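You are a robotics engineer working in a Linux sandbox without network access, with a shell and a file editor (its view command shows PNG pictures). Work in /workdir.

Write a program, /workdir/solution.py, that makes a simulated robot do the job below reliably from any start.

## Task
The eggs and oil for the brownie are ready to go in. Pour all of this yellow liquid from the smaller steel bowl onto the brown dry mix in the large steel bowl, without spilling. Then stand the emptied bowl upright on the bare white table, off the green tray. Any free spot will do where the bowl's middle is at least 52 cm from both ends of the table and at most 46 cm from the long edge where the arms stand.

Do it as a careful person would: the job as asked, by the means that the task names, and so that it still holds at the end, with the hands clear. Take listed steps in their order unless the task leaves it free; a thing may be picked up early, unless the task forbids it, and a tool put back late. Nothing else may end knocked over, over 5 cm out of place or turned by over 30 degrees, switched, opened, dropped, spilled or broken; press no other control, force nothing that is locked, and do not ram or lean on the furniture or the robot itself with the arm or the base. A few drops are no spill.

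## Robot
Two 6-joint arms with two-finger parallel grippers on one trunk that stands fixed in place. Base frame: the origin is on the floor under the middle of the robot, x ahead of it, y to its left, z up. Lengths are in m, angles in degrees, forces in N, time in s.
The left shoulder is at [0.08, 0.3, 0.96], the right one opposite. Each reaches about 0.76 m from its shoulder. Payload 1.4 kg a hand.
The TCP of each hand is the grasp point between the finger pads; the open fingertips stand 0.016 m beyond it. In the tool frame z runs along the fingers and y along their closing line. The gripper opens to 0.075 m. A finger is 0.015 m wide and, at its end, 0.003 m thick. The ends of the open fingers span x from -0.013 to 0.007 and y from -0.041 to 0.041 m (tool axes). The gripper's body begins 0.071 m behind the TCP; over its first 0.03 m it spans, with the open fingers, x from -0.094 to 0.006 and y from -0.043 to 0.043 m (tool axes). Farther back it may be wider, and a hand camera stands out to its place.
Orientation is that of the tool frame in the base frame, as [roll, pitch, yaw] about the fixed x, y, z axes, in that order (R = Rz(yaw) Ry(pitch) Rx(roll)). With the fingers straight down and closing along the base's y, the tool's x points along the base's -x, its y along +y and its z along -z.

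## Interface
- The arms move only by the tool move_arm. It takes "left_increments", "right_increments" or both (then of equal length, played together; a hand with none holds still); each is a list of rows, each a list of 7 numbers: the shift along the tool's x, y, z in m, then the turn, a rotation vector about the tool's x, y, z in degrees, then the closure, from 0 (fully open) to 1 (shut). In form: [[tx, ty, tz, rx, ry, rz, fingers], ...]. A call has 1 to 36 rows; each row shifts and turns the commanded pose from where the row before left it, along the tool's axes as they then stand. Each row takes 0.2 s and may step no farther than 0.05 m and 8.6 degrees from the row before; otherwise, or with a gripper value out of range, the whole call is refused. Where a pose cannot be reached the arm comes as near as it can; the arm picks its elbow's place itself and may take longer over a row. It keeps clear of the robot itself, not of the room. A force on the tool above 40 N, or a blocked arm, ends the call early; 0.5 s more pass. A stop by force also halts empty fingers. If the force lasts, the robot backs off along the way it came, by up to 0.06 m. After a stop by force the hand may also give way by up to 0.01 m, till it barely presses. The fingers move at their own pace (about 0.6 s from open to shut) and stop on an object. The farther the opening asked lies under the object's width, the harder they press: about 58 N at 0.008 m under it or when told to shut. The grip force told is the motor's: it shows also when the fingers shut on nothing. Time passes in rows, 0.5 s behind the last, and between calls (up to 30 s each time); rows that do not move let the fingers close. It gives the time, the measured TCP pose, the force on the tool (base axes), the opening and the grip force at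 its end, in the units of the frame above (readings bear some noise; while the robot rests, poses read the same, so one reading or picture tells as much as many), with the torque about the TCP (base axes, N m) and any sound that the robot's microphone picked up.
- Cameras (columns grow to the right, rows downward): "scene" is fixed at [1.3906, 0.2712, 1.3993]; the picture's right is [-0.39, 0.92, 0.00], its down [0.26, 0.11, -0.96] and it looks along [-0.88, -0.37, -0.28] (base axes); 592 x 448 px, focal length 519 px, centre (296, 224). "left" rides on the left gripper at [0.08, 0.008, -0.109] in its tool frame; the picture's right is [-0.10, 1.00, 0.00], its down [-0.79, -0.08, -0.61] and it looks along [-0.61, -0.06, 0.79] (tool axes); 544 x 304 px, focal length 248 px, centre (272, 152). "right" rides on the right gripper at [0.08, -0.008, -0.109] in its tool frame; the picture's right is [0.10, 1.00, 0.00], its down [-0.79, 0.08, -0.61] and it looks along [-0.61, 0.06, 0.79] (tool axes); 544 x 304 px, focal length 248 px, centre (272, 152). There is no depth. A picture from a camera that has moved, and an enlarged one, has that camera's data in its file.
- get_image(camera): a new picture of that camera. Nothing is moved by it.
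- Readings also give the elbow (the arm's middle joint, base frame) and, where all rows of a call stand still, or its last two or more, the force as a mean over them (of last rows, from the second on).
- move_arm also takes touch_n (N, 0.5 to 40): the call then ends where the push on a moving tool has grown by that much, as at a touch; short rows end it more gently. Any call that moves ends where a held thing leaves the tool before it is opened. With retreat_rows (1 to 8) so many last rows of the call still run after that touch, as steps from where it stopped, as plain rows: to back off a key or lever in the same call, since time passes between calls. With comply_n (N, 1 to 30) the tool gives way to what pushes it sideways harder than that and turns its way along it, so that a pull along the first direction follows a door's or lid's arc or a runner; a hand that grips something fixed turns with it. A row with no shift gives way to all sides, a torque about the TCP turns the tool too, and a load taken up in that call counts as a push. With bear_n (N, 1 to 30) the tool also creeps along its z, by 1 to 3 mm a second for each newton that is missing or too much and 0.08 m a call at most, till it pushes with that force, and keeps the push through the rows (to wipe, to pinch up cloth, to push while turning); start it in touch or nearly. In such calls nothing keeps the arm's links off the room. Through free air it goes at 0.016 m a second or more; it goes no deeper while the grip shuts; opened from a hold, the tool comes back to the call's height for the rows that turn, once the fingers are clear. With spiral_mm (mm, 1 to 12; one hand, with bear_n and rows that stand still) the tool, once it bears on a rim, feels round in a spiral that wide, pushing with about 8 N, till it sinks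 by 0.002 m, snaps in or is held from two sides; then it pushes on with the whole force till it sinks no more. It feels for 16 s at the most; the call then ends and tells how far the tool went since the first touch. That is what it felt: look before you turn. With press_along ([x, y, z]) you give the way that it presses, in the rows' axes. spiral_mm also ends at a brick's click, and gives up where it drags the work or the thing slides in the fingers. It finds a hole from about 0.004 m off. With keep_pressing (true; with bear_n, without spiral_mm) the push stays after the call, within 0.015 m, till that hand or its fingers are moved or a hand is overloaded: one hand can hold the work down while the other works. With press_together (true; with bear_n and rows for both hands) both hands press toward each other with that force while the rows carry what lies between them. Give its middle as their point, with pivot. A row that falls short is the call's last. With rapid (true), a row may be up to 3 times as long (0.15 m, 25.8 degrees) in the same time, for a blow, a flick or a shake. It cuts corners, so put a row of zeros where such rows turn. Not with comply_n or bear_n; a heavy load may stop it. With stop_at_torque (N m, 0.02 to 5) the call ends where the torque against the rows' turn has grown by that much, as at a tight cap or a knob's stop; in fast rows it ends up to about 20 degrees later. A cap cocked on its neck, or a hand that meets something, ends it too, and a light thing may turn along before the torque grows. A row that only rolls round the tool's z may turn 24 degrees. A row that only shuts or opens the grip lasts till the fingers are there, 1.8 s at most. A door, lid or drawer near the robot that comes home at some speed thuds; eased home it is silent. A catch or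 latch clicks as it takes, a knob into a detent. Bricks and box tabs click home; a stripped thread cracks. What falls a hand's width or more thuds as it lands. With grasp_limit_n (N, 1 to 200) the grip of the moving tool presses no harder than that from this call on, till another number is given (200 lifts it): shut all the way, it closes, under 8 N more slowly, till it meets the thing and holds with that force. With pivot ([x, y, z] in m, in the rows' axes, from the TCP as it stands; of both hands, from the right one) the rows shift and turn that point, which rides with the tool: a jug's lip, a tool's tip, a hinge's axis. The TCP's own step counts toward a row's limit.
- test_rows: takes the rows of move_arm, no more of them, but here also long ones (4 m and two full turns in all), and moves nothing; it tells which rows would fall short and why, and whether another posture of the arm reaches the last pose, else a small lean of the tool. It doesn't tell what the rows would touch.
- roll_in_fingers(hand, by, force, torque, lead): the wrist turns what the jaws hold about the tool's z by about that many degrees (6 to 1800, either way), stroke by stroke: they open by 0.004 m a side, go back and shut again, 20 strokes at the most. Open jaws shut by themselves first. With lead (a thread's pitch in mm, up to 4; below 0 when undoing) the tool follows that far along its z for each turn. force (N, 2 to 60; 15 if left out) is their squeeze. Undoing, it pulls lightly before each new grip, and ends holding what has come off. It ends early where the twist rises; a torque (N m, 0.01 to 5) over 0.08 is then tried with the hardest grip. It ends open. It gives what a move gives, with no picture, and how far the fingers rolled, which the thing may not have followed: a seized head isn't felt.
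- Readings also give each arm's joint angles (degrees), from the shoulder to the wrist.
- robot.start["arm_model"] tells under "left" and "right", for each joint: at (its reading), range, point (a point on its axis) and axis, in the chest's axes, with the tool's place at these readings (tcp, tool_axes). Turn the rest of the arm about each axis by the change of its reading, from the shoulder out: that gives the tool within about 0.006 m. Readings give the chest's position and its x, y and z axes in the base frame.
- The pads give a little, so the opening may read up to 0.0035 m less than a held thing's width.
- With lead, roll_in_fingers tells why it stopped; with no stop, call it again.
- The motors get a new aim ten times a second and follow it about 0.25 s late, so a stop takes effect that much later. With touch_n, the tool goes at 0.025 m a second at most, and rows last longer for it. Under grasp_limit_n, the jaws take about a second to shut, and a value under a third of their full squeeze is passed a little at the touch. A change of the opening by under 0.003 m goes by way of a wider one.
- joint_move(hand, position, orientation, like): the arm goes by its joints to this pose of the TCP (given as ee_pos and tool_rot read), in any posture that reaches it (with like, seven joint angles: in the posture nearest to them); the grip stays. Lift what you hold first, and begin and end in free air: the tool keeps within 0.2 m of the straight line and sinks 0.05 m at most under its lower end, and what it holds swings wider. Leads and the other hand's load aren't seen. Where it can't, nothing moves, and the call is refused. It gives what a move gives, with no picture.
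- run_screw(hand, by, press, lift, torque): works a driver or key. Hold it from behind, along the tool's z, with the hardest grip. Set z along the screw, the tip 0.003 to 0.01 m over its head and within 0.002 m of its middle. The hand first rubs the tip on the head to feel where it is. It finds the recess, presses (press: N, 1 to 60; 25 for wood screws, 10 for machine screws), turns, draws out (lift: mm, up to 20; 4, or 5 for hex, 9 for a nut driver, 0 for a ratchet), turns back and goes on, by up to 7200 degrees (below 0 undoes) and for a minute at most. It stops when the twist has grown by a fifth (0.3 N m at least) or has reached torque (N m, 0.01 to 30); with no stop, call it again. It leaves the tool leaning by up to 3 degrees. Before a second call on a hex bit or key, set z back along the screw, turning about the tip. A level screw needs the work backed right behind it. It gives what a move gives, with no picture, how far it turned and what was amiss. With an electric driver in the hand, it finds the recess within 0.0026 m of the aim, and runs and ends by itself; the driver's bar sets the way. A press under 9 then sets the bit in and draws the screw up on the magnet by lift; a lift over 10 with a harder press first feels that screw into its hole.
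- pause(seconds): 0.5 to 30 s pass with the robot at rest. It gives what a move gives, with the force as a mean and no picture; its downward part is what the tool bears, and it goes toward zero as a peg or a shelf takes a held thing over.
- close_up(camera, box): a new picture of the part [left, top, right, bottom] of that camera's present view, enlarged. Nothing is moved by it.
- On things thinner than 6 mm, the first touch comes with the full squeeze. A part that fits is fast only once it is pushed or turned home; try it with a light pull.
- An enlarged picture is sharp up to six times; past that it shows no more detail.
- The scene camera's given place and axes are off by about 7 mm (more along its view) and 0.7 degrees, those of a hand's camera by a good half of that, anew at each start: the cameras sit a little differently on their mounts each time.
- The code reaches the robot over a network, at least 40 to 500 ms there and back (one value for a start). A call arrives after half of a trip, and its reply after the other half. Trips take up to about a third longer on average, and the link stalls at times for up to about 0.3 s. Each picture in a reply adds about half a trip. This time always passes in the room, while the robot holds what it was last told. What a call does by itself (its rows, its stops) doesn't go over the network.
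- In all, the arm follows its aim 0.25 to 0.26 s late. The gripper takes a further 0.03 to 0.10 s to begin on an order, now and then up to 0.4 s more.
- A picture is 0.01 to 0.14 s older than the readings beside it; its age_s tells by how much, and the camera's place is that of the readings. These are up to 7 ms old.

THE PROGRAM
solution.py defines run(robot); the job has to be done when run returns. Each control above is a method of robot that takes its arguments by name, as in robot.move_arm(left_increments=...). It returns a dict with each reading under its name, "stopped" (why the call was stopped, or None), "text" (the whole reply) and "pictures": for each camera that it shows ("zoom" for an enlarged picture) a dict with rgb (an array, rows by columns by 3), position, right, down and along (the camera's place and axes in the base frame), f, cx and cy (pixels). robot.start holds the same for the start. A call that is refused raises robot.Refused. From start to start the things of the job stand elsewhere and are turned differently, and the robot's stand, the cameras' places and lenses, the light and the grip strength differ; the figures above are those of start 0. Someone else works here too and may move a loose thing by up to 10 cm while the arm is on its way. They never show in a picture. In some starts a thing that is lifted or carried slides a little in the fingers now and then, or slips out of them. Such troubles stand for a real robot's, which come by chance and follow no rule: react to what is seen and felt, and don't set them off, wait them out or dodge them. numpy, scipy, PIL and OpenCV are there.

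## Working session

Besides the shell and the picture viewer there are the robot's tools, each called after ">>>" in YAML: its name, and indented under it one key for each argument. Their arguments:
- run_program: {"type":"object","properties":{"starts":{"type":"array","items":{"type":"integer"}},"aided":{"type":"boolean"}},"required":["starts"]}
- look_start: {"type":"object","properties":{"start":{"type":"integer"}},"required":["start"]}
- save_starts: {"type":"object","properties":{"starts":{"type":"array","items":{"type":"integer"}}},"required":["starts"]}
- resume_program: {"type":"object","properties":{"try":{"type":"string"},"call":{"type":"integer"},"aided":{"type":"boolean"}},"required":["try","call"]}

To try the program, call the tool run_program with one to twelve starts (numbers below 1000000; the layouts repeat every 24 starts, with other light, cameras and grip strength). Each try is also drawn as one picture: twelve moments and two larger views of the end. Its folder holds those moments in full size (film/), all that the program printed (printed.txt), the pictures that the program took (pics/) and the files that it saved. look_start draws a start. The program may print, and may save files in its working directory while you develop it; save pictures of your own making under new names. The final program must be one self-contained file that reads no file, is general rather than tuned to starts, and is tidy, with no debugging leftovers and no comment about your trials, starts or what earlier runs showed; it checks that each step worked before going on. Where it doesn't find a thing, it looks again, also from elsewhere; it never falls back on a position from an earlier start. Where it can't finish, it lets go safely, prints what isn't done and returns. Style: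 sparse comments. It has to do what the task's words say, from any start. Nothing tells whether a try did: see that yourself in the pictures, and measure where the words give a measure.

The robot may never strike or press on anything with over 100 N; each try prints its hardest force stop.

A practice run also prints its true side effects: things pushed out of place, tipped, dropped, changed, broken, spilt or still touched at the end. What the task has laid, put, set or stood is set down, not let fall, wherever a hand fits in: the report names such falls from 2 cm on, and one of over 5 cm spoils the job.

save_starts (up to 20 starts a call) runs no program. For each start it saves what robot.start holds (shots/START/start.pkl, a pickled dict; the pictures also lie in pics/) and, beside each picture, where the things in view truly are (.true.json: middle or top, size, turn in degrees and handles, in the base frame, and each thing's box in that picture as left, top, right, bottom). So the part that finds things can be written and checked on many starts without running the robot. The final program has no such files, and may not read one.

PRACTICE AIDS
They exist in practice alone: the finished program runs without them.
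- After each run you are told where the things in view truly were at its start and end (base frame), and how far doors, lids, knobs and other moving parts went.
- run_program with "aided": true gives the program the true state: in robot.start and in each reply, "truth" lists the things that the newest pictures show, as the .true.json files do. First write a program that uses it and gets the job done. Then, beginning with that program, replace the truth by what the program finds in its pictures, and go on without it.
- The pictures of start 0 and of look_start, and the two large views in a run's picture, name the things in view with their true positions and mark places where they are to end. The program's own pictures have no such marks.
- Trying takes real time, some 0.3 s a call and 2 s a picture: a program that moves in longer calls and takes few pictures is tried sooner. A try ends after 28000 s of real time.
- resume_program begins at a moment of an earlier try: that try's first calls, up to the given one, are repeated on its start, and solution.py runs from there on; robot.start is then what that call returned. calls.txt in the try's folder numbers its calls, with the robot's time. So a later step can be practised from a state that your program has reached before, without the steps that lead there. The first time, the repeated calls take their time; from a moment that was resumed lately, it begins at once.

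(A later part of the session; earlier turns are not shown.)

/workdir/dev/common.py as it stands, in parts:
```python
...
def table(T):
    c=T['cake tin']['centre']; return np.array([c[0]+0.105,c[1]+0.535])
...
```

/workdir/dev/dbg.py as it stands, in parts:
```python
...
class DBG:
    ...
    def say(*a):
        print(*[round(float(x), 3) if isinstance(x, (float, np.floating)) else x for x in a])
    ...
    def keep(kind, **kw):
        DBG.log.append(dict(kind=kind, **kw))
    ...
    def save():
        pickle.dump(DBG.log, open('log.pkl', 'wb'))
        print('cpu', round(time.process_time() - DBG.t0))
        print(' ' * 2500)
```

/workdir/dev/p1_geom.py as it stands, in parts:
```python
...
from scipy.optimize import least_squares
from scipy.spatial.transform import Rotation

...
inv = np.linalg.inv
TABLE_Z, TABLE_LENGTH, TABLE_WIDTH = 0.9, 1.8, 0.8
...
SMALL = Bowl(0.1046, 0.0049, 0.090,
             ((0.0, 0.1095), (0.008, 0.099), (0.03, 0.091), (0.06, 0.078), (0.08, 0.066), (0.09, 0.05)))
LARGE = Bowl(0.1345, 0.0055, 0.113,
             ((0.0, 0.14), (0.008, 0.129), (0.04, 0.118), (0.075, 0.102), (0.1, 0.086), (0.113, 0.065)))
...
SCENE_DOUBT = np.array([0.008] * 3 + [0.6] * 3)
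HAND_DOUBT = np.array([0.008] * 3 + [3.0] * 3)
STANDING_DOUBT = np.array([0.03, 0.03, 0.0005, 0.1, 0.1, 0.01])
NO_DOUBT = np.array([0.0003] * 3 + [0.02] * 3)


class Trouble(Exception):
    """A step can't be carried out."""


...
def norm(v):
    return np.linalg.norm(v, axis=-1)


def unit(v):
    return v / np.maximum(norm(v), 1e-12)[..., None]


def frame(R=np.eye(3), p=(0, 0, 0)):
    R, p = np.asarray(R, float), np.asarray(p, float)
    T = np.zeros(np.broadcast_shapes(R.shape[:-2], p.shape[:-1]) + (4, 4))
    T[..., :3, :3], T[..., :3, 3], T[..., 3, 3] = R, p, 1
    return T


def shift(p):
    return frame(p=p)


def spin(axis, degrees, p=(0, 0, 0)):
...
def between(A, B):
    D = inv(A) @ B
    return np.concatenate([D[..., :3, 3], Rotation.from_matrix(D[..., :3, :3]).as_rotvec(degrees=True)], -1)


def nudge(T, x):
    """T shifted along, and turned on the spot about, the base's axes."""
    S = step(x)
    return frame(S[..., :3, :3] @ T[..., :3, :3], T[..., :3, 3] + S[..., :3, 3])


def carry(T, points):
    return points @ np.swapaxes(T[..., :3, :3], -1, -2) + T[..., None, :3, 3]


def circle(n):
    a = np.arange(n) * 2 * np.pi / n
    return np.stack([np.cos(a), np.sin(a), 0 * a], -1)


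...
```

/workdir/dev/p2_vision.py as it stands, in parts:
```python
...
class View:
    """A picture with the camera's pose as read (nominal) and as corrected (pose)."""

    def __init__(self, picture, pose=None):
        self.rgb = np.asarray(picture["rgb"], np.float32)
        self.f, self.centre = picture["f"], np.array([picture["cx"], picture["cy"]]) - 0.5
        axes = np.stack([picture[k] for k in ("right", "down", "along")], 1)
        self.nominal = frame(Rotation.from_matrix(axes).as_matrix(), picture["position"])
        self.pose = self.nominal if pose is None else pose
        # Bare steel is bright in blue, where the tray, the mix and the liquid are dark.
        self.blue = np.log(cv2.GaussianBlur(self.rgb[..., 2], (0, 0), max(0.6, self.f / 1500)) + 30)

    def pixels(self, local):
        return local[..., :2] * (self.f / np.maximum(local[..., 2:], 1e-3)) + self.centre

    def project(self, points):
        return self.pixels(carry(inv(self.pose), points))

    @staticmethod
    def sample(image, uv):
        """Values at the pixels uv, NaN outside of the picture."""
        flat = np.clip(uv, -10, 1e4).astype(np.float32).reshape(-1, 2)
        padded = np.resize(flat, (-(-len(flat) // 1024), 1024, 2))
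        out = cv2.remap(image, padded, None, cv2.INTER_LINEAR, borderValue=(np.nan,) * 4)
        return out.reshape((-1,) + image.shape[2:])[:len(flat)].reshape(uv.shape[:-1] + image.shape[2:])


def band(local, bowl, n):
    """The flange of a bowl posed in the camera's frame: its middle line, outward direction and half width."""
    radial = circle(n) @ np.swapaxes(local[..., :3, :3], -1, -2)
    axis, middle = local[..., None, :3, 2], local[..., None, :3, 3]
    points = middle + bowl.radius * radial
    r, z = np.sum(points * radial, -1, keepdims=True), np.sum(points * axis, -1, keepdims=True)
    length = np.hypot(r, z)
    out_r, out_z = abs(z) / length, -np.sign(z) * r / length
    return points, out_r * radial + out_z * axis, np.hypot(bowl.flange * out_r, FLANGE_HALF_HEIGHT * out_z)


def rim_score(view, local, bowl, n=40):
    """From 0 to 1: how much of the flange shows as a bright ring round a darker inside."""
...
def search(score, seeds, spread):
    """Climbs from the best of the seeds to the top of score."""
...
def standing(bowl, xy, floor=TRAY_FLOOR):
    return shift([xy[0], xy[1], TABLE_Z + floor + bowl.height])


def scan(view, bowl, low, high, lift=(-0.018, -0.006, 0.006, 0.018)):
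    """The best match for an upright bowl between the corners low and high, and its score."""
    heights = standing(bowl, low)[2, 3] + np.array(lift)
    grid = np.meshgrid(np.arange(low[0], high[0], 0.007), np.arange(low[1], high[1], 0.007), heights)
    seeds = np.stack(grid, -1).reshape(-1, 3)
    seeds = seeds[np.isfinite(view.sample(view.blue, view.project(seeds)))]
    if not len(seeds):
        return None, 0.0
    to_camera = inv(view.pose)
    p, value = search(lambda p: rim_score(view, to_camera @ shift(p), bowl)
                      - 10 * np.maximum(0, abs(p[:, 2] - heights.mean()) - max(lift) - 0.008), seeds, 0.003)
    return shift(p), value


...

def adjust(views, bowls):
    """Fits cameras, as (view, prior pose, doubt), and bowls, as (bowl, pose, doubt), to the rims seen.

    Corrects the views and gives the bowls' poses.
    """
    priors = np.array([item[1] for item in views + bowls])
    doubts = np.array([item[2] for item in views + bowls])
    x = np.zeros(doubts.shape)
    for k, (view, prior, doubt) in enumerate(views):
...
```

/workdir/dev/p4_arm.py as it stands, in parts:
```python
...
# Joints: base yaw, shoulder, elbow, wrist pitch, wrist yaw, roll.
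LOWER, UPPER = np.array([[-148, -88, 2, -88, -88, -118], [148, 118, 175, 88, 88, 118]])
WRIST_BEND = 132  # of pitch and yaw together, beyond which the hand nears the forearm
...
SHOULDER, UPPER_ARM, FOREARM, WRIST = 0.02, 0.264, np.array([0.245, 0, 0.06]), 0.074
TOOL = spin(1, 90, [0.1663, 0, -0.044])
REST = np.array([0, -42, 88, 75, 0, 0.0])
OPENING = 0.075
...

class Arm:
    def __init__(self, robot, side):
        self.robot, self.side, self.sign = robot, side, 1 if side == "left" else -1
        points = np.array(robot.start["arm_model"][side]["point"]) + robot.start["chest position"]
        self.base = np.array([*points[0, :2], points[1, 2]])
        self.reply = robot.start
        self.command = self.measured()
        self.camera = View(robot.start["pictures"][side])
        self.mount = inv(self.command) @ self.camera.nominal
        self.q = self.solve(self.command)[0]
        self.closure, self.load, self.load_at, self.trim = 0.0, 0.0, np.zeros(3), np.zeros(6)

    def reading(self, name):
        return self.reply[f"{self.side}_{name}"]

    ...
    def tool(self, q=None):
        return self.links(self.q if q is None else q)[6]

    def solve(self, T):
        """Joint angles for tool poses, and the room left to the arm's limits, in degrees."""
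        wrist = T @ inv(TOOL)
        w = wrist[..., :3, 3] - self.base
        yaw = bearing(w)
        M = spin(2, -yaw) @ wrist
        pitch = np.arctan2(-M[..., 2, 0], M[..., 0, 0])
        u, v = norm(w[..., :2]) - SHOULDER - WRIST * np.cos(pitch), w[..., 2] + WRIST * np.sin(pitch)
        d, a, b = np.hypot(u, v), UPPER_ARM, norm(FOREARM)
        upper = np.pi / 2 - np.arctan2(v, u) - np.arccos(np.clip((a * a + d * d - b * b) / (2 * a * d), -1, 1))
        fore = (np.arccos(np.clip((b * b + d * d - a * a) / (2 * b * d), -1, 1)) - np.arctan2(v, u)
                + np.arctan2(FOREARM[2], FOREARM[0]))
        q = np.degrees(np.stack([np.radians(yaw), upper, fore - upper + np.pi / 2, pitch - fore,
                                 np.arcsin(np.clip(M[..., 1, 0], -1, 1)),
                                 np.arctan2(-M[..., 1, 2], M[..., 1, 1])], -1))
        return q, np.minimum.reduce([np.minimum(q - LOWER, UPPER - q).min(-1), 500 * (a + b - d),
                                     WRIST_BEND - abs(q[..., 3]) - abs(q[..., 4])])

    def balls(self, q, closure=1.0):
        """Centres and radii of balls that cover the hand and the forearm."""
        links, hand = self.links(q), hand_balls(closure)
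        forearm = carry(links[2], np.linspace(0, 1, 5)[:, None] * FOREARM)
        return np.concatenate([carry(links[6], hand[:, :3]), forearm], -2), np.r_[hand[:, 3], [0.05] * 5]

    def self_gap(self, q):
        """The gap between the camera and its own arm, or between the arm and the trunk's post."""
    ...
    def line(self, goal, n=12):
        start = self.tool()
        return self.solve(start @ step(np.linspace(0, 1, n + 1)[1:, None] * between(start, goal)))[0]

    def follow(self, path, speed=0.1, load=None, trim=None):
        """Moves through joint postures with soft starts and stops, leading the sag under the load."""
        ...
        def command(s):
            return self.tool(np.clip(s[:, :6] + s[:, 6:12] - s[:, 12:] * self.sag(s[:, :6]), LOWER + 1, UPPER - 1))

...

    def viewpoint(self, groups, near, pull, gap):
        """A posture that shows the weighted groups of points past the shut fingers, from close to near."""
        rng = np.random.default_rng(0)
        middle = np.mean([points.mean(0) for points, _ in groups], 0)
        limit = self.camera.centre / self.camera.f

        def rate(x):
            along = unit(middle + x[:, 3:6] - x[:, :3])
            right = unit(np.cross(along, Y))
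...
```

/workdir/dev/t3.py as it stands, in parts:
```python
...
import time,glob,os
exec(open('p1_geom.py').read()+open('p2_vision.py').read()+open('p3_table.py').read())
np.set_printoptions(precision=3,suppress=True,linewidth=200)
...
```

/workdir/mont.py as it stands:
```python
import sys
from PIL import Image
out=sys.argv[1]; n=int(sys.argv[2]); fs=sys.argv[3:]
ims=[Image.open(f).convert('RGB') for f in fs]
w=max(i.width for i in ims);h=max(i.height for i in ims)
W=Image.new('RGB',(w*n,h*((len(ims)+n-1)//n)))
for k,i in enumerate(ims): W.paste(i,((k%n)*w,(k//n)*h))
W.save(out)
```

View /tmp/m.png

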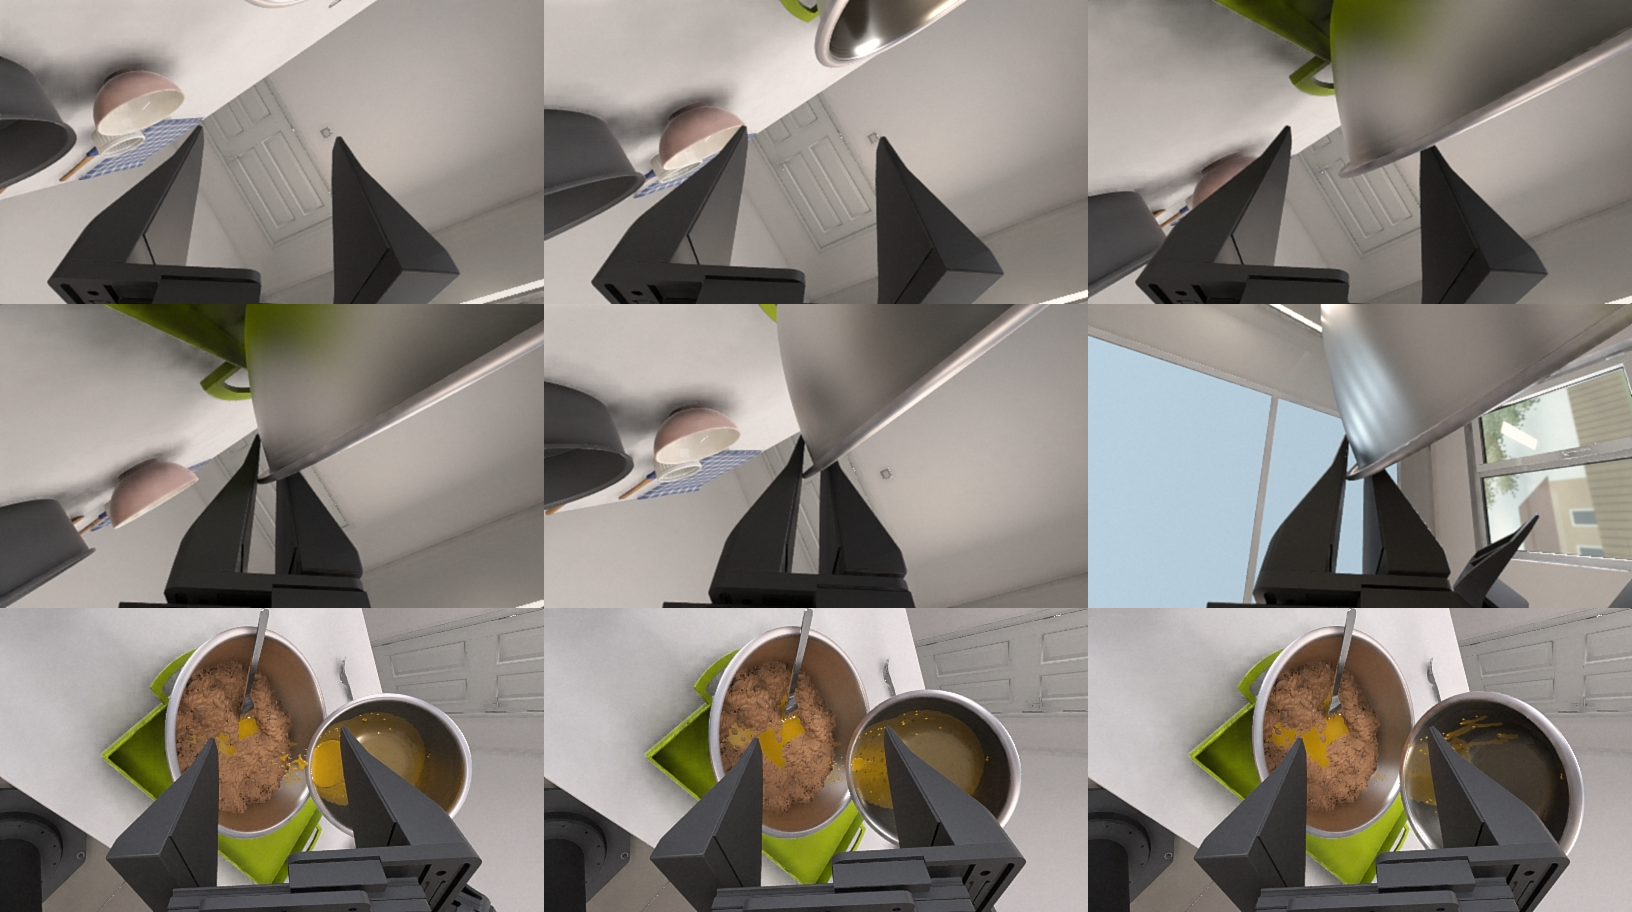

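```bash
cd /workdir/dev && cp p2_vision.py old_p2.py && cp p4_arm.py old_p4.py && python3 - <<'E'
import re
s=open('p2_vision.py').read()
a=s.index('def scan(');b=s.index('def adjust(')
s=s[:a]+'''def seek(views, bowl, T, span):
    """The pose within span of T where the bowl's rim matches the views best, and its score."""
    def score(x):
        poses, out = nudge(T, x), abs(x) / span
        return (np.mean([rim_score(view, inv(view.pose) @ poses, bowl) for view in views], 0)
                - 0.01 * np.sum(out ** 2, -1) - np.maximum(0, out.max(-1) - 1))

    seeds = np.random.default_rng(0).uniform(-span, span, (int(8000 + 3e5 * span[0] * span[1]), 6))
    x, value = search(score, np.vstack([seeds, 0 * span]), np.minimum(span / 4, [0.003] * 3 + [1] * 3))
    return nudge(T, x), value


def aim(view, bowls, doubt=HAND_DOUBT):
    """Turns a camera's pose till the rims of the given (bowl, pose) pairs match. Gives the score."""
    def score(x):
        to_camera = inv(nudge(view.nominal, x))
        prior = np.sum((x / doubt) ** 2, -1)
        return np.mean([rim_score(view, to_camera @ T, bowl) for bowl, T in bowls], 0) - 0.004 * prior

    x, value = search(score, np.random.default_rng(0).normal(size=(16000, 6)) * doubt * 1.2, 0.25 * doubt)
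    view.pose = nudge(view.nominal, x)
    return value


'''+s[b:]
s=s.replace('''    @staticmethod
    def sample''','''    def score(self, bowl, T):
        return rim_score(self, inv(self.pose) @ T, bowl)

    @staticmethod
    def sample''')
open('p2_vision.py','w').write(s)

s=open('p1_geom.py').read()
s=s.replace('''NO_DOUBT = np.array([0.0003] * 3 + [0.02] * 3)
''','''NO_DOUBT = np.array([0.0003] * 3 + [0.02] * 3)
# Spans bound a search for a pose, in the same units.
ANYWHERE = np.array([0.3, 0.55, 0.024, 0.5, 0.5, 0.01])
NEARBY = np.array([0.13, 0.13, 0.006, 1.5, 1.5, 0.01])
IN_HAND = np.array([0.035, 0.035, 0.035, 10, 10, 10])
''').replace('from scipy.spatial.transform','from scipy.spatial import cKDTree\nfrom scipy.spatial.transform')
open('p1_geom.py','w').write(s)

s=open('p4_arm.py').read()
s=s.replace('''np.zeros(3), np.zeros(6)

    def reading''','''np.zeros(3), np.zeros(6)
        self.drift, self.skew = np.zeros(3), np.eye(4)

    def reading''')
s=s.replace('''        return q, np.minimum.reduce([np.minimum(q - LOWER, UPPER - q).min(-1), 500 * (a + b - d),
                                     WRIST_BEND - abs(q[..., 3]) - abs(q[..., 4])])
''','''        return q, np.minimum(joint_room(q), 500 * (a + b - d))

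    def posture(self, T):
        """Like solve, for the poses that the tool is truly to have."""
        return self.solve(shift(-self.drift) @ T @ inv(self.skew))

    def truly(self, T):
        return shift(self.drift) @ T @ self.skew

    def look(self, pose=None):
        return View(self.robot.get_image(camera=self.side)["pictures"][self.side], pose)

    def calibrate(self, view):
        """Learns from a corrected view how the true tool lies to the one that is read."""
        read, true = view.nominal @ inv(self.mount), view.pose @ inv(self.mount)
        self.drift, self.skew = (true - read)[:3, 3], frame(read[:3, :3].T @ true[:3, :3])
''')
s=s.replace('''class Arm:''','''def joint_room(q):
    return np.minimum(np.minimum(q - LOWER, UPPER - q).min(-1), WRIST_BEND - abs(q[..., 3]) - abs(q[..., 4]))


class Arm:''')
a=s.index('    def viewpoint(')
s=s[:a]+'''    def travel(self, goal, gap):
        """Takes the empty hand to a posture, on an arc that keeps the given gap function positive."""
        u = np.linspace(0, 1, 21)[1:, None]
        bows = np.random.default_rng(0).normal(size=(300, 1, 6)) * np.linspace(0, 30, 300)[:, None, None]
        paths = self.q + u * (goal - self.q) + 4 * u * (1 - u) * bows
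        clear = np.minimum.reduce([gap(paths), self.self_gap(paths) + 0.01, joint_room(paths) / 200])
        best = (np.exp(-clear / 0.012).sum(1) + norm(bows[:, 0]) / 30).argmin()
        DBG.say("travel", self.side, clear[best].min(), clear[best, [0, -1]], bows[best, 0].round())  # DBG
        self.follow(paths[best], 0.17)

    def shown(self, q, points):
        """The share of the points that the camera shows at the postures q."""
        return np.clip(unmasked(carry(inv(self.tool(q) @ self.mount), points), self.camera) / 0.08, 0, 1).mean(-1)

    def viewpoint(self, groups, near, gap):
        """A posture that shows the weighted groups of points past the shut fingers, from close to near."""
        rng = np.random.default_rng(0)
        middle = np.mean([points.mean(0) for points, _ in groups], 0)

        def rate(x):
            along = unit(middle + x[:, 3:6] - x[:, :3])
            right = unit(np.cross(along, Y))
            eye = frame(np.stack([right, np.cross(along, right), along], -1), x[:, :3]) @ spin(2, x[:, 6])
            q, room = self.solve(eye @ inv(self.mount))
            value = (-2 * norm(x[:, :3] - near) - 0.3 * np.maximum(0, 8 - room)
                     - 100 * np.maximum(0, 0.03 - self.self_gap(q)) - 100 * np.maximum(0, -gap(q)))
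            return value + sum(weight * self.shown(q, points) for points, weight in groups), q

        x = np.array([[0.22, self.base[1], 1.3, 0, 0, 0, 0]])
        spread = np.array([0.08, 0.14, 0.07, 0.1, 0.1, 0, 40])
        x = x + rng.normal(size=(8000, 7)) * spread
        for k in range(7):
            x = x[np.argsort(-rate(x)[0])[:max(3, 40 >> k)]]
            x = np.r_[x, x[rng.integers(len(x), size=1200)] + rng.normal(size=(1200, 7)) * spread * 0.4 * 0.7 ** k]
        value, q = rate(x)
        DBG.say("viewpoint", self.side, x[value.argmax(), :3], value.max(), q[value.argmax()].round())  # DBG
        return q[value.argmax()]


'''
s=s.replace('''        return View(self.robot.get_image(camera=self.side)["pictures"][self.side], pose)''','''        return View(self.robot.get_image(camera=self.side)["pictures"][self.side], pose)''')
open('p4_arm.py','w').write(s)
s=open('p2_vision.py').read()
s=s.replace('''def band(''','''def unmasked(local, view):
    """How far points in a hand camera's frame lie inside its picture and beside the shut fingers."""
    u, v = (local[..., k] / np.maximum(local[..., 2], 1e-3) for k in (0, 1))
    limit = view.centre / view.f
    past = np.maximum(0.76 * (abs(u) - 0.75 * (v + 0.2)), np.minimum(abs(u) - 0.36, 0.3 - v))
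    return np.minimum.reduce([limit[0] - abs(u), limit[1] - abs(v), np.maximum(past, abs(u) - 0.62)])


def band(''',1)
open('p2_vision.py','w').write(s)
E
cat > exp4.py <<'E'
def ring(bowl, T, n=10):
    return carry(T, bowl.profile[0][1] * circle(n))


class Job:
    def __init__(self, robot):
        self.robot = robot
        self.arms = [Arm(robot, "right"), Arm(robot, "left")]
        self.scene = View(robot.start["pictures"]["scene"])
        self.small = self.large = None

    def bowls(self):
        return [(SMALL, self.small), (LARGE, self.large)]

    @staticmethod
    def aloft(arm):
        """A gap function that keeps an arm on its own side, and high or behind the table."""
        def gap(q):
            c, r = arm.balls(q)
            return (np.minimum(np.maximum(c[..., 2] - TABLE_Z - 0.23, 0.25 - c[..., 0]),
                               arm.sign * c[..., 1] - 0.03) - r).min(-1)
        return gap

    def zoom(self):
        uv = self.scene.project(np.vstack([ring(*item) for item in self.bowls()]))
        size = np.array(self.scene.rgb.shape[1::-1])
        low = np.clip(uv.min(0) - 35, 0, size - 100)
        high = np.clip(uv.max(0) + 35, low + 100, size)
        reply = self.robot.close_up(camera="scene", box=[*low.tolist(), *high.tolist()])
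        return View(reply["pictures"]["zoom"], self.scene.pose)

    def rise(self):
        for arm in self.arms:
            lift = TABLE_Z + 0.12 - arm.command[2, 3]
            if lift > 0.02:
                arm.follow(arm.line(shift([-0.02, 0, lift]) @ arm.command))
            arm.closure = 1.0
            arm.follow([REST], 0.17)

    def find_bowls(self):
        """Finds both bowls in the scene camera and from both hands. Gives the hands' views."""
        def best(views, bowl):
            return max((seek([view], bowl, standing(bowl, (0.58, 0)), ANYWHERE) for view in views),
                       key=lambda found: found[1])

        views = []
        for aside in (0.0, 0.15, -0.15):
            self.scene = View(self.robot.get_image(camera="scene")["pictures"]["scene"])
            (self.small, _), (self.large, sure) = (best([self.scene] + views, bowl) for bowl in (SMALL, LARGE))
            DBG.say("scene", self.small[:3, 3], _, self.large[:3, 3], sure)  # DBG
            rims = [(ring(*item), 1) for item in self.bowls()]
            views = []
            for arm in self.arms:
                outermost = max((arm.sign * points[:, 1]).max() for points, _ in rims)
                zone = np.array([0.47, arm.sign * min(outermost + 0.11, 0.42), TABLE_Z])
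                groups = rims + [(np.r_[zone + 0.17 * circle(10), zone + 0.08 * circle(10)], 3)]
                gap = self.aloft(arm)
                arm.travel(arm.viewpoint(groups, zone + [0, arm.sign * aside, 0.45], gap), gap)
                views.append(arm.look())
            if sure < 0.6:
                self.large = best(views, LARGE)[0]
            self.large = standing(LARGE, self.large[:2, 3])
            for view in views:
                aim(view, [(LARGE, self.large)])
            self.small = standing(SMALL, best(views, SMALL)[0][:2, 3])
            cameras = [(view, view.nominal, HAND_DOUBT) for view in views]
            cameras.append((self.zoom(), self.scene.nominal, SCENE_DOUBT))
            for view, _, doubt in cameras:
                DBG.say("aim", aim(view, self.bowls(), 1.5 * doubt))
            self.small, self.large = adjust(cameras, [(*item, STANDING_DOUBT) for item in self.bowls()])
            self.scene.pose = cameras[2][0].pose
            scores = np.array([[view.score(*item) for view, _, _ in cameras] for item in self.bowls()])
            DBG.say("found", self.small[:3, 3], self.large[:3, 3], scores.ravel())  # DBG
            if np.median(scores, 1).min() > 0.45:
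                return views
        raise Trouble("the two steel bowls weren't found")

    def view_end(self, arm, view):
        """Swings the arm about its base alone, so that the view's correction holds for the table's end too."""
        turns = -arm.sign * np.arange(0, 125, 5)
        postures = arm.q + turns[:, None] * np.eye(6)[0]
        zone = np.array([[x, arm.sign * y, TABLE_Z] for x in np.arange(0.25, 1, 0.1) for y in (0.5, 0.7, 0.9, 1.1)])
        free = np.minimum.accumulate(arm.self_gap(postures)) > 0.015
        before = arm.solve(view.nominal @ inv(arm.mount))[0]
        arm.follow([postures[(free * arm.shown(postures, zone)).argmax()]], 0.17)
        end = arm.look()
        swing = spin(2, arm.solve(end.nominal @ inv(arm.mount))[0][0] - before[0], arm.base) @ shift(-arm.base)
        DBG.say("swing", arm.q.round(), between(swing @ view.nominal, end.nominal))  # DBG
        end.pose = end.nominal @ inv(view.nominal) @ view.pose
        return end


def run(robot):
    DBG.keep('start',start=robot.start)
    job = Job(robot)
    job.rise()
    views = job.find_bowls()
    ends = [job.view_end(arm, view) for arm, view in zip(job.arms, views)]
    DBG.keep('survey', views=[dict(vars(v)) for v in views + ends], small=job.small, large=job.large, scene=dict(vars(job.scene)))
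    DBG.save()
E
cat p1_geom.py dbg.py p2_vision.py p4_arm.py exp4.py > ../solution.py; python3 -c "exec(open('../solution.py').read())"
```

```text
(no output)
```

>>> run_program:
  starts: [1,7,11,12,17,22]
  aided: true

```text
start 1: the program ran to its end; ended at 30 s after 12 calls; force stops 0; side effects: none; picture: runs/007_start1/film.png
truly, at the start (base frame, m): small mixing bowl middle [0.532, -0.23, 0.95], turned 90.0 degrees; large mixing bowl middle [0.572, 0.015, 0.961], turned 90.0 degrees; cake tin middle [0.465, -0.535, 0.937], turned 90.0 degrees; hazelnut dish middle [0.47, 0.495, 0.923], turned 90.0 degrees; lid middle [0.39, 0.6, 1.02], turned 75.0 degrees; cocoa tin middle [0.39, 0.6, 0.963], turned 75.0 degrees; silicone spatula middle [0.465, -0.695, 0.906], turned -178.0 degrees; small hanging ring middle [0.453, -0.168, 0.965], turned to 90.0 degrees (shut 8.0, open 100.0); fork middle [0.624, 0.074, 0.98], turned -111.0 degrees; cereal bowl middle [0.648, -0.447, 0.931], turned 90.0 degrees; lid middle [0.4, 0.72, 1.067], turned 90.0 degrees; sugar jar middle [0.4, 0.72, 0.982], turned 90.0 degrees; whisk middle [0.475, -0.79, 0.927], turned 168.0 degrees
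truly, at the end (base frame, m): small mixing bowl middle [0.532, -0.23, 0.95], turned 90.0 degrees; large mixing bowl middle [0.572, 0.015, 0.961], turned 90.0 degrees; white table top [0.57, 0.0, 0.9], turned 90.0 degrees; small hanging ring middle [0.453, -0.168, 0.965], turned to 90.0 degrees (shut 8.0, open 100.0); serving tray middle [0.569, -0.097, 0.915], turned 90.0 degrees; fork middle [0.624, 0.074, 0.98], turned -111.0 degrees
truly, parts that move: small hanging ring turns from 8 (shut) to 100 (open) degrees: 90 at the start, 90 to 90 on the way, 90 at the end

start 7: the program ran to its end; ended at 36 s after 14 calls; force stops 0; side effects: none; picture: runs/007_start7/film.png
truly, at the start (base frame, m): small mixing bowl middle [0.518, -0.011, 0.95], turned 90.0 degrees; large mixing bowl middle [0.558, 0.234, 0.961], turned 90.0 degrees; white table top [0.62, 0.1, 0.9], turned 90.0 degrees; cake tin middle [0.515, -0.435, 0.937], turned 90.0 degrees; hazelnut dish middle [0.52, 0.595, 0.923], turned 90.0 degrees; fork middle [0.61, 0.293, 0.98], turned -111.0 degrees; cocoa tin middle [0.44, 0.7, 0.963], turned 75.0 degrees; serving tray middle [0.555, 0.122, 0.915], turned 90.0 degrees; lid middle [0.44, 0.7, 1.02], turned 75.0 degrees; cereal bowl middle [0.698, -0.347, 0.931], turned 90.0 degrees
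truly, at the end (base frame, m): small mixing bowl middle [0.518, -0.011, 0.95], turned 90.0 degrees; large mixing bowl middle [0.558, 0.234, 0.961], turned 90.0 degrees; white table top [0.62, 0.1, 0.9], turned 90.0 degrees; small hanging ring middle [0.439, 0.051, 0.965], turned to 90.0 degrees (shut 8.0, open 100.0); serving tray middle [0.555, 0.122, 0.915], turned 90.0 degrees; fork middle [0.61, 0.293, 0.98], turned -111.0 degrees; large hanging ring middle [0.668, 0.133, 0.992], turned to 33.2 degrees (shut 8.0, open 100.0)
truly, parts that move: large hanging ring turns from 8 (shut) to 100 (open) degrees: 33.2 at the start, 33.2 to 33.2 on the way, 33.2 at the end; small hanging ring turns from 8 (shut) to 100 (open) degrees: 90 at the start, 90 to 90 on the way, 90 at the end

start 11: the program ran to its end; ended at 32 s after 14 calls; force stops 0; side effects: none; picture: runs/007_start11/film.png
truly, at the start (base frame, m): small mixing bowl middle [0.582, -0.3, 0.95], turned 90.0 degrees; large mixing bowl middle [0.622, -0.055, 0.961], turned 90.0 degrees; hazelnut dish middle [0.52, 0.445, 0.923], turned 90.0 degrees; cocoa tin middle [0.44, 0.55, 0.963], turned 75.0 degrees; lid middle [0.44, 0.55, 1.02], turned 75.0 degrees; serving tray middle [0.619, -0.167, 0.915], turned 90.0 degrees; cake tin middle [0.515, -0.585, 0.937], turned 90.0 degrees; sugar jar middle [0.45, 0.67, 0.982], turned 90.0 degrees; lid middle [0.45, 0.67, 1.067], turned 90.0 degrees; cereal bowl middle [0.698, -0.497, 0.931], turned 90.0 degrees
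truly, at the end (base frame, m): small mixing bowl middle [0.582, -0.3, 0.95], turned 90.0 degrees; large mixing bowl middle [0.622, -0.055, 0.961], turned 90.0 degrees; small hanging ring middle [0.503, -0.238, 0.965], turned to 90.0 degrees (shut 8.0, open 100.0); serving tray middle [0.619, -0.167, 0.915], turned 90.0 degrees
truly, parts that move: small hanging ring turns from 8 (shut) to 100 (open) degrees: 90 at the start, 90 to 90 on the way, 90 at the end

start 12: the program crashed; ended at 16 s after 6 calls; force stops 0; side effects: none; picture: runs/007_start12/film.png
truly, at the start (base frame, m): small mixing bowl middle [0.508, -0.211, 0.95], turned 90.0 degrees; large mixing bowl middle [0.548, 0.034, 0.961], turned 90.0 degrees; white table top [0.62, -0.1, 0.9], turned 90.0 degrees; hazelnut dish middle [0.52, 0.395, 0.923], turned 90.0 degrees; cocoa tin middle [0.44, 0.5, 0.963], turned 75.0 degrees; lid middle [0.44, 0.5, 1.02], turned 75.0 degrees; serving tray middle [0.545, -0.078, 0.915], turned 90.0 degrees; fork middle [0.6, 0.093, 0.98], turned -111.0 degrees; cake tin middle [0.515, -0.635, 0.937], turned 90.0 degrees; large hanging ring middle [0.658, -0.067, 0.992], turned to 33.2 degrees (shut 8.0, open 100.0); split ring middle [0.672, -0.071, 0.973], turned to 0.0 degrees (shut -70.0, open 70.0)
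truly, at the end (base frame, m): small mixing bowl middle [0.508, -0.211, 0.95], turned 90.0 degrees; large mixing bowl middle [0.548, 0.034, 0.961], turned 90.0 degrees; white table top [0.62, -0.1, 0.9], turned 90.0 degrees; lid middle [0.44, 0.5, 1.02], turned 75.0 degrees; cocoa tin middle [0.44, 0.5, 0.963], turned 75.0 degrees; hazelnut dish middle [0.52, 0.395, 0.923], turned 90.0 degrees
truly, parts that move: large hanging ring turns from 8 (shut) to 100 (open) degrees: 33.2 at the start, 33.2 to 33.2 on the way, 33.2 at the end; split ring turns from -70 (shut) to 70 (open) degrees: 0 at the start, 0 to 0 on the way, 0 at the end
   r 10 t 2.7 e [-1. -0. -4.] [-0.   0.9 -0.2] ld 0.0 F [-0.  1. -2.] w 0.075 0   
   r 11 t 5.6 e [ 1. -1. -4.] [-0.1  1.1 -0.3] ld 0.0 F [ 1.  3. -2.] w 0.0 44   
   l 10 t 8.3 e [ 1.  0. -4.] [ 0.1  0.6 -0. ] ld 0.0 F [-2.  0. -2.] w 0.075 0   
   l 11 t 11.2 e [ 0. -0. -1.] [ 0.2  0.5 -0.1] ld 0.0 F [-0.  2.  3.] w 0.0 44   
scene [ 0.518 -0.215  0.976] 0.97 [0.565 0.032 1.003] 0.905
viewpoint right [ 0.147 -0.204  1.204] 3.66 [  9. -24.  88.  80.   3.  42.]
travel right 0.006 [0.073 0.006] [ -7. -12.  -7. -10.  -2.  -0.]
   r 15 t 15.6 e [-64. -76. 103.] [-28.  -36.    6.9] ld 0.0 F [ 0. -1. -1.] w 0.0 45  ["right hand out of reach, approached as far as the arm can: row 5 (row 5: the arm can't take that pose from this posture; short by 0.017 m and 6.0 degrees)"] 
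Traceback (most recent call last):
  File "solution.py", line 602, in run
    views = job.find_bowls()
  File "solution.py", line 563, in find_bowls
    arm.travel(arm.viewpoint(groups, zone + [0, arm.sign * aside, 0.45], gap), gap)
    ~~~~~~~~~~^^^^^^^^^^^^^^^^^^^^^^^^^^^^^^^^^^^^^^^^^^^^^^^^^^^^^^^^^^^^^^^^^^^^^
  File "solution.py", line 475, in travel
    self.follow(paths[best], 0.17)
    ~~~~~~~~~~~^^^^^^^^^^^^^^^^^^^
  File "solution.py", line 446, in follow
    self.send(command(s))
    ~~~~~~~~~^^^^^^^^^^^^
  File "solution.py", line 457, in send
    raise Trouble(f"the {self.side} arm stopped early ({self.reply['stopped'] or 'out of reach'})")
<run_path>.Trouble: the right arm stopped early (out of reach)

start 17: the program ran to its end; ended at 35 s after 14 calls; force stops 0; side effects: none; picture: runs/007_start17/film.png
truly, at the start (base frame, m): small mixing bowl middle [0.582, -0.031, 0.95], turned 90.0 degrees; large mixing bowl middle [0.622, 0.214, 0.961], turned 90.0 degrees; white table top [0.62, 0.0, 0.9], turned 90.0 degrees; hazelnut dish middle [0.52, 0.495, 0.923], turned 90.0 degrees; cake tin middle [0.515, -0.535, 0.937], turned 90.0 degrees; serving tray middle [0.619, 0.102, 0.915], turned 90.0 degrees; fork middle [0.674, 0.273, 0.98], turned -111.0 degrees; cereal bowl middle [0.698, -0.447, 0.931], turned 90.0 degrees; silicone spatula middle [0.515, -0.695, 0.906], turned -178.0 degrees
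truly, at the end (base frame, m): small mixing bowl middle [0.582, -0.031, 0.95], turned 90.0 degrees; large mixing bowl middle [0.622, 0.214, 0.961], turned 90.0 degrees; white table top [0.62, 0.0, 0.9], turned 90.0 degrees; small hanging ring middle [0.503, 0.031, 0.965], turned to 90.0 degrees (shut 8.0, open 100.0); fork middle [0.674, 0.273, 0.98], turned -111.0 degrees
truly, parts that move: small hanging ring turns from 8 (shut) to 100 (open) degrees: 90 at the start, 90 to 90 on the way, 90 at the end

start 22: the program ran to its end; ended at 25 s after 12 calls; force stops 0; side effects: none; picture: runs/007_start22/film.png
truly, at the start (base frame, m): small mixing bowl middle [0.532, -0.298, 0.95], turned 90.0 degrees; large mixing bowl middle [0.572, -0.053, 0.961], turned 90.0 degrees; hazelnut dish middle [0.47, 0.445, 0.923], turned 90.0 degrees; lid middle [0.39, 0.55, 1.02], turned 75.0 degrees; cocoa tin middle [0.39, 0.55, 0.963], turned 75.0 degrees; cake tin middle [0.465, -0.585, 0.937], turned 90.0 degrees; silicone spatula middle [0.465, -0.745, 0.906], turned -178.0 degrees; cereal bowl middle [0.648, -0.497, 0.931], turned 90.0 degrees; fork middle [0.624, 0.006, 0.98], turned -111.0 degrees
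truly, at the end (base frame, m): small mixing bowl middle [0.532, -0.298, 0.95], turned 90.0 degrees; large mixing bowl middle [0.572, -0.053, 0.961], turned 90.0 degrees; white table top [0.57, -0.05, 0.9], turned 90.0 degrees; small hanging ring middle [0.453, -0.236, 0.965], turned to 90.0 degrees (shut 8.0, open 100.0); serving tray middle [0.569, -0.165, 0.915], turned 90.0 degrees; large hanging ring middle [0.682, -0.154, 0.992], turned to 33.2 degrees (shut 8.0, open 100.0)
truly, parts that move: large hanging ring turns from 8 (shut) to 100 (open) degrees: 33.2 at the start, 33.2 to 33.2 on the way, 33.2 at the end; small hanging ring turns from 8 (shut) to 100 (open) degrees: 90 at the start, 90 to 90 on the way, 90 at the end
```

```bash
cd /workdir/dev && python3 - <<'E'
s=open('p4_arm.py').read()
s=s.replace('''    return np.minimum(np.minimum(q - LOWER, UPPER - q).min(-1), WRIST_BEND - abs(q[..., 3]) - abs(q[..., 4]))
''','''    """Degrees left to the joints' limits, and to postures with the wrist over the base's axis."""
    upper, fore, hand = np.moveaxis(np.radians(np.cumsum(q[..., 1:4] - [0, 90, 0], -1)), -1, 0)
    out = (SHOULDER + UPPER_ARM * np.sin(upper) + FOREARM[0] * np.cos(fore) + FOREARM[2] * np.sin(fore)
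           + WRIST * np.cos(hand))
    return np.minimum.reduce([np.minimum(q - LOWER, UPPER - q).min(-1), 400 * (out - 0.045),
                              WRIST_BEND - abs(q[..., 3]) - abs(q[..., 4])])
''').replace('[0, -42, 88, 75, 0, 0.0]','[0, -38, 92, 75, 0, 0.0]').replace('[-148, -88, 2, -88','[-148, -88, 20, -88')
open('p4_arm.py','w').write(s)
E
for s in 1 7 11 17 22; do grep -E "scene|viewp|found|swing|travel|cpu" ../runs/007_start$s/printed.txt | cut -c1-150; done; python3 ../mont.py /tmp/m.png 4 $(for s in 1 7 11 17 22; do ls ../runs/007_start$s/pics/*.png | grep -E "left|right" | grep -v 000_; done)
```

```text
scene [ 0.536 -0.231  0.993] 0.998 [0.576 0.014 1.019] 0.769
viewpoint right [ 0.227 -0.24   1.342] 4.24 [  60.  -33.  102.   70.  -53. -109.]
travel right 0.036 [0.066 0.036] [ 0. -1. -2. -2.  1.  2.]
viewpoint left [0.263 0.192 1.4  ] 4.337 [-61. -13.  71.  80.  42. 106.]
travel left 0.042 [0.064 0.042] [ 0.  0. -0. -0. -0.  0.]
found [ 0.523 -0.233  0.994] [0.562 0.011 1.017] [0.864 0.812 1.    0.708 0.77  0.748]
swing [  60.  -33.  102.   70.  -53. -109.] [-0.     0.     0.     0.002  0.111 -0.027]
swing [-61. -13.  71.  80.  42. 106.] [ 0.    -0.    -0.     0.024  0.033 -0.001]
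cpu 7
scene [ 0.521 -0.002  0.999] 0.973 [0.56  0.247 1.023] 0.846
viewpoint right [ 0.256 -0.141  1.392] 4.366 [  68.  -11.   72.   78.  -41. -110.]
travel right 0.01 [0.064 0.01 ] [ 0. -0.  0.  0. -0.  0.]
viewpoint left [0.233 0.193 1.314] 4.053 [-63. -27. 110.  61.  62. 109.]
travel left 0.002 [0.068 0.002] [ -1.  -2. -14.   1.  -5.  -5.]
found [ 0.522 -0.003  0.994] [0.562 0.241 1.017] [0.988 0.702 0.974 0.719 0.688 0.819]
swing [  68.  -11.   72.   78.  -41. -110.] [-0.    -0.    -0.     0.044 -0.065 -0.016]
swing [-63. -27. 110.  61.  62. 109.] [ 0.     0.     0.    -0.    -0.013  0.025]
cpu 8
scene [ 0.561 -0.297  1.005] 0.65 [ 0.603 -0.051  1.027] 0.786
viewpoint right [ 0.159 -0.173  1.2  ] 3.692 [ 21. -21.  86.  79.  -7.  52.]
travel right 0.003 [0.073 0.003] [ -7. -12.  -7. -10.  -2.  -0.]
viewpoint left [0.291 0.193 1.415] 4.362 [-55.  -7.  58.  80.  32. 109.]
travel left 0.033 [0.066 0.033] [ 2.  1.  1. -2.  0.  1.]
found [ 0.581 -0.301  0.994] [ 0.621 -0.056  1.017] [0.714 0.769 0.621 0.672 0.773 0.775]
swing [ 21. -21.  86.  79.  -7.  52.] [-0.    -0.     0.     0.074 -0.057 -0.052]
swing [-55.  -7.  58.  80.  32. 109.] [ 0.    -0.    -0.     0.021  0.04   0.021]
cpu 7
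scene [ 0.581 -0.03   0.987] 0.879 [0.597 0.212 0.996] 0.91
viewpoint right [ 0.28  -0.164  1.384] 4.355 [  60.  -10.   73.   76.  -40. -109.]
travel right 0.023 [0.065 0.023] [ 0. -0.  0.  0. -0.  0.]
viewpoint left [0.252 0.223 1.364] 4.207 [-56. -23.  92.  72.  51. 110.]
travel left 0.042 [0.063 0.042] [ 0. -0.  0.  0. -0.  0.]
found [ 0.58  -0.03   0.994] [0.618 0.215 1.017] [0.824 0.73  0.828 0.713 0.566 0.865]
swing [  60.  -10.   73.   76.  -40. -109.] [-0.001 -0.     0.     0.01   0.102  0.014]
swing [-56. -23.  92.  72.  51. 110.] [ 0.     0.     0.     0.001 -0.043  0.004]
cpu 8
scene [ 0.502 -0.327  0.986] 0.636 [ 0.572 -0.057  1.021] 0.948
viewpoint right [ 0.174 -0.188  1.248] 3.663 [  4. -20.  79.  80.   9.  54.]
travel right 0.04 [0.064 0.04 ] [ 0.  0. -0. -0. -0.  0.]
viewpoint left [0.249 0.171 1.411] 4.335 [-67. -13.  69.  77.  41. 109.]
travel left 0.023 [0.065 0.023] [ 0. -0.  0.  0. -0.  0.]
found [ 0.539 -0.301  0.994] [ 0.579 -0.056  1.017] [0.815 0.757 0.589 0.361 0.751 0.914]
swing [  4. -20.  79.  80.   9.  54.] [ 0.001  0.     0.     0.281 -0.242 -0.078]
swing [-67. -13.  69.  77.  41. 109.] [ 0.    -0.    -0.     0.046 -0.061  0.04 ]
cpu 6
```

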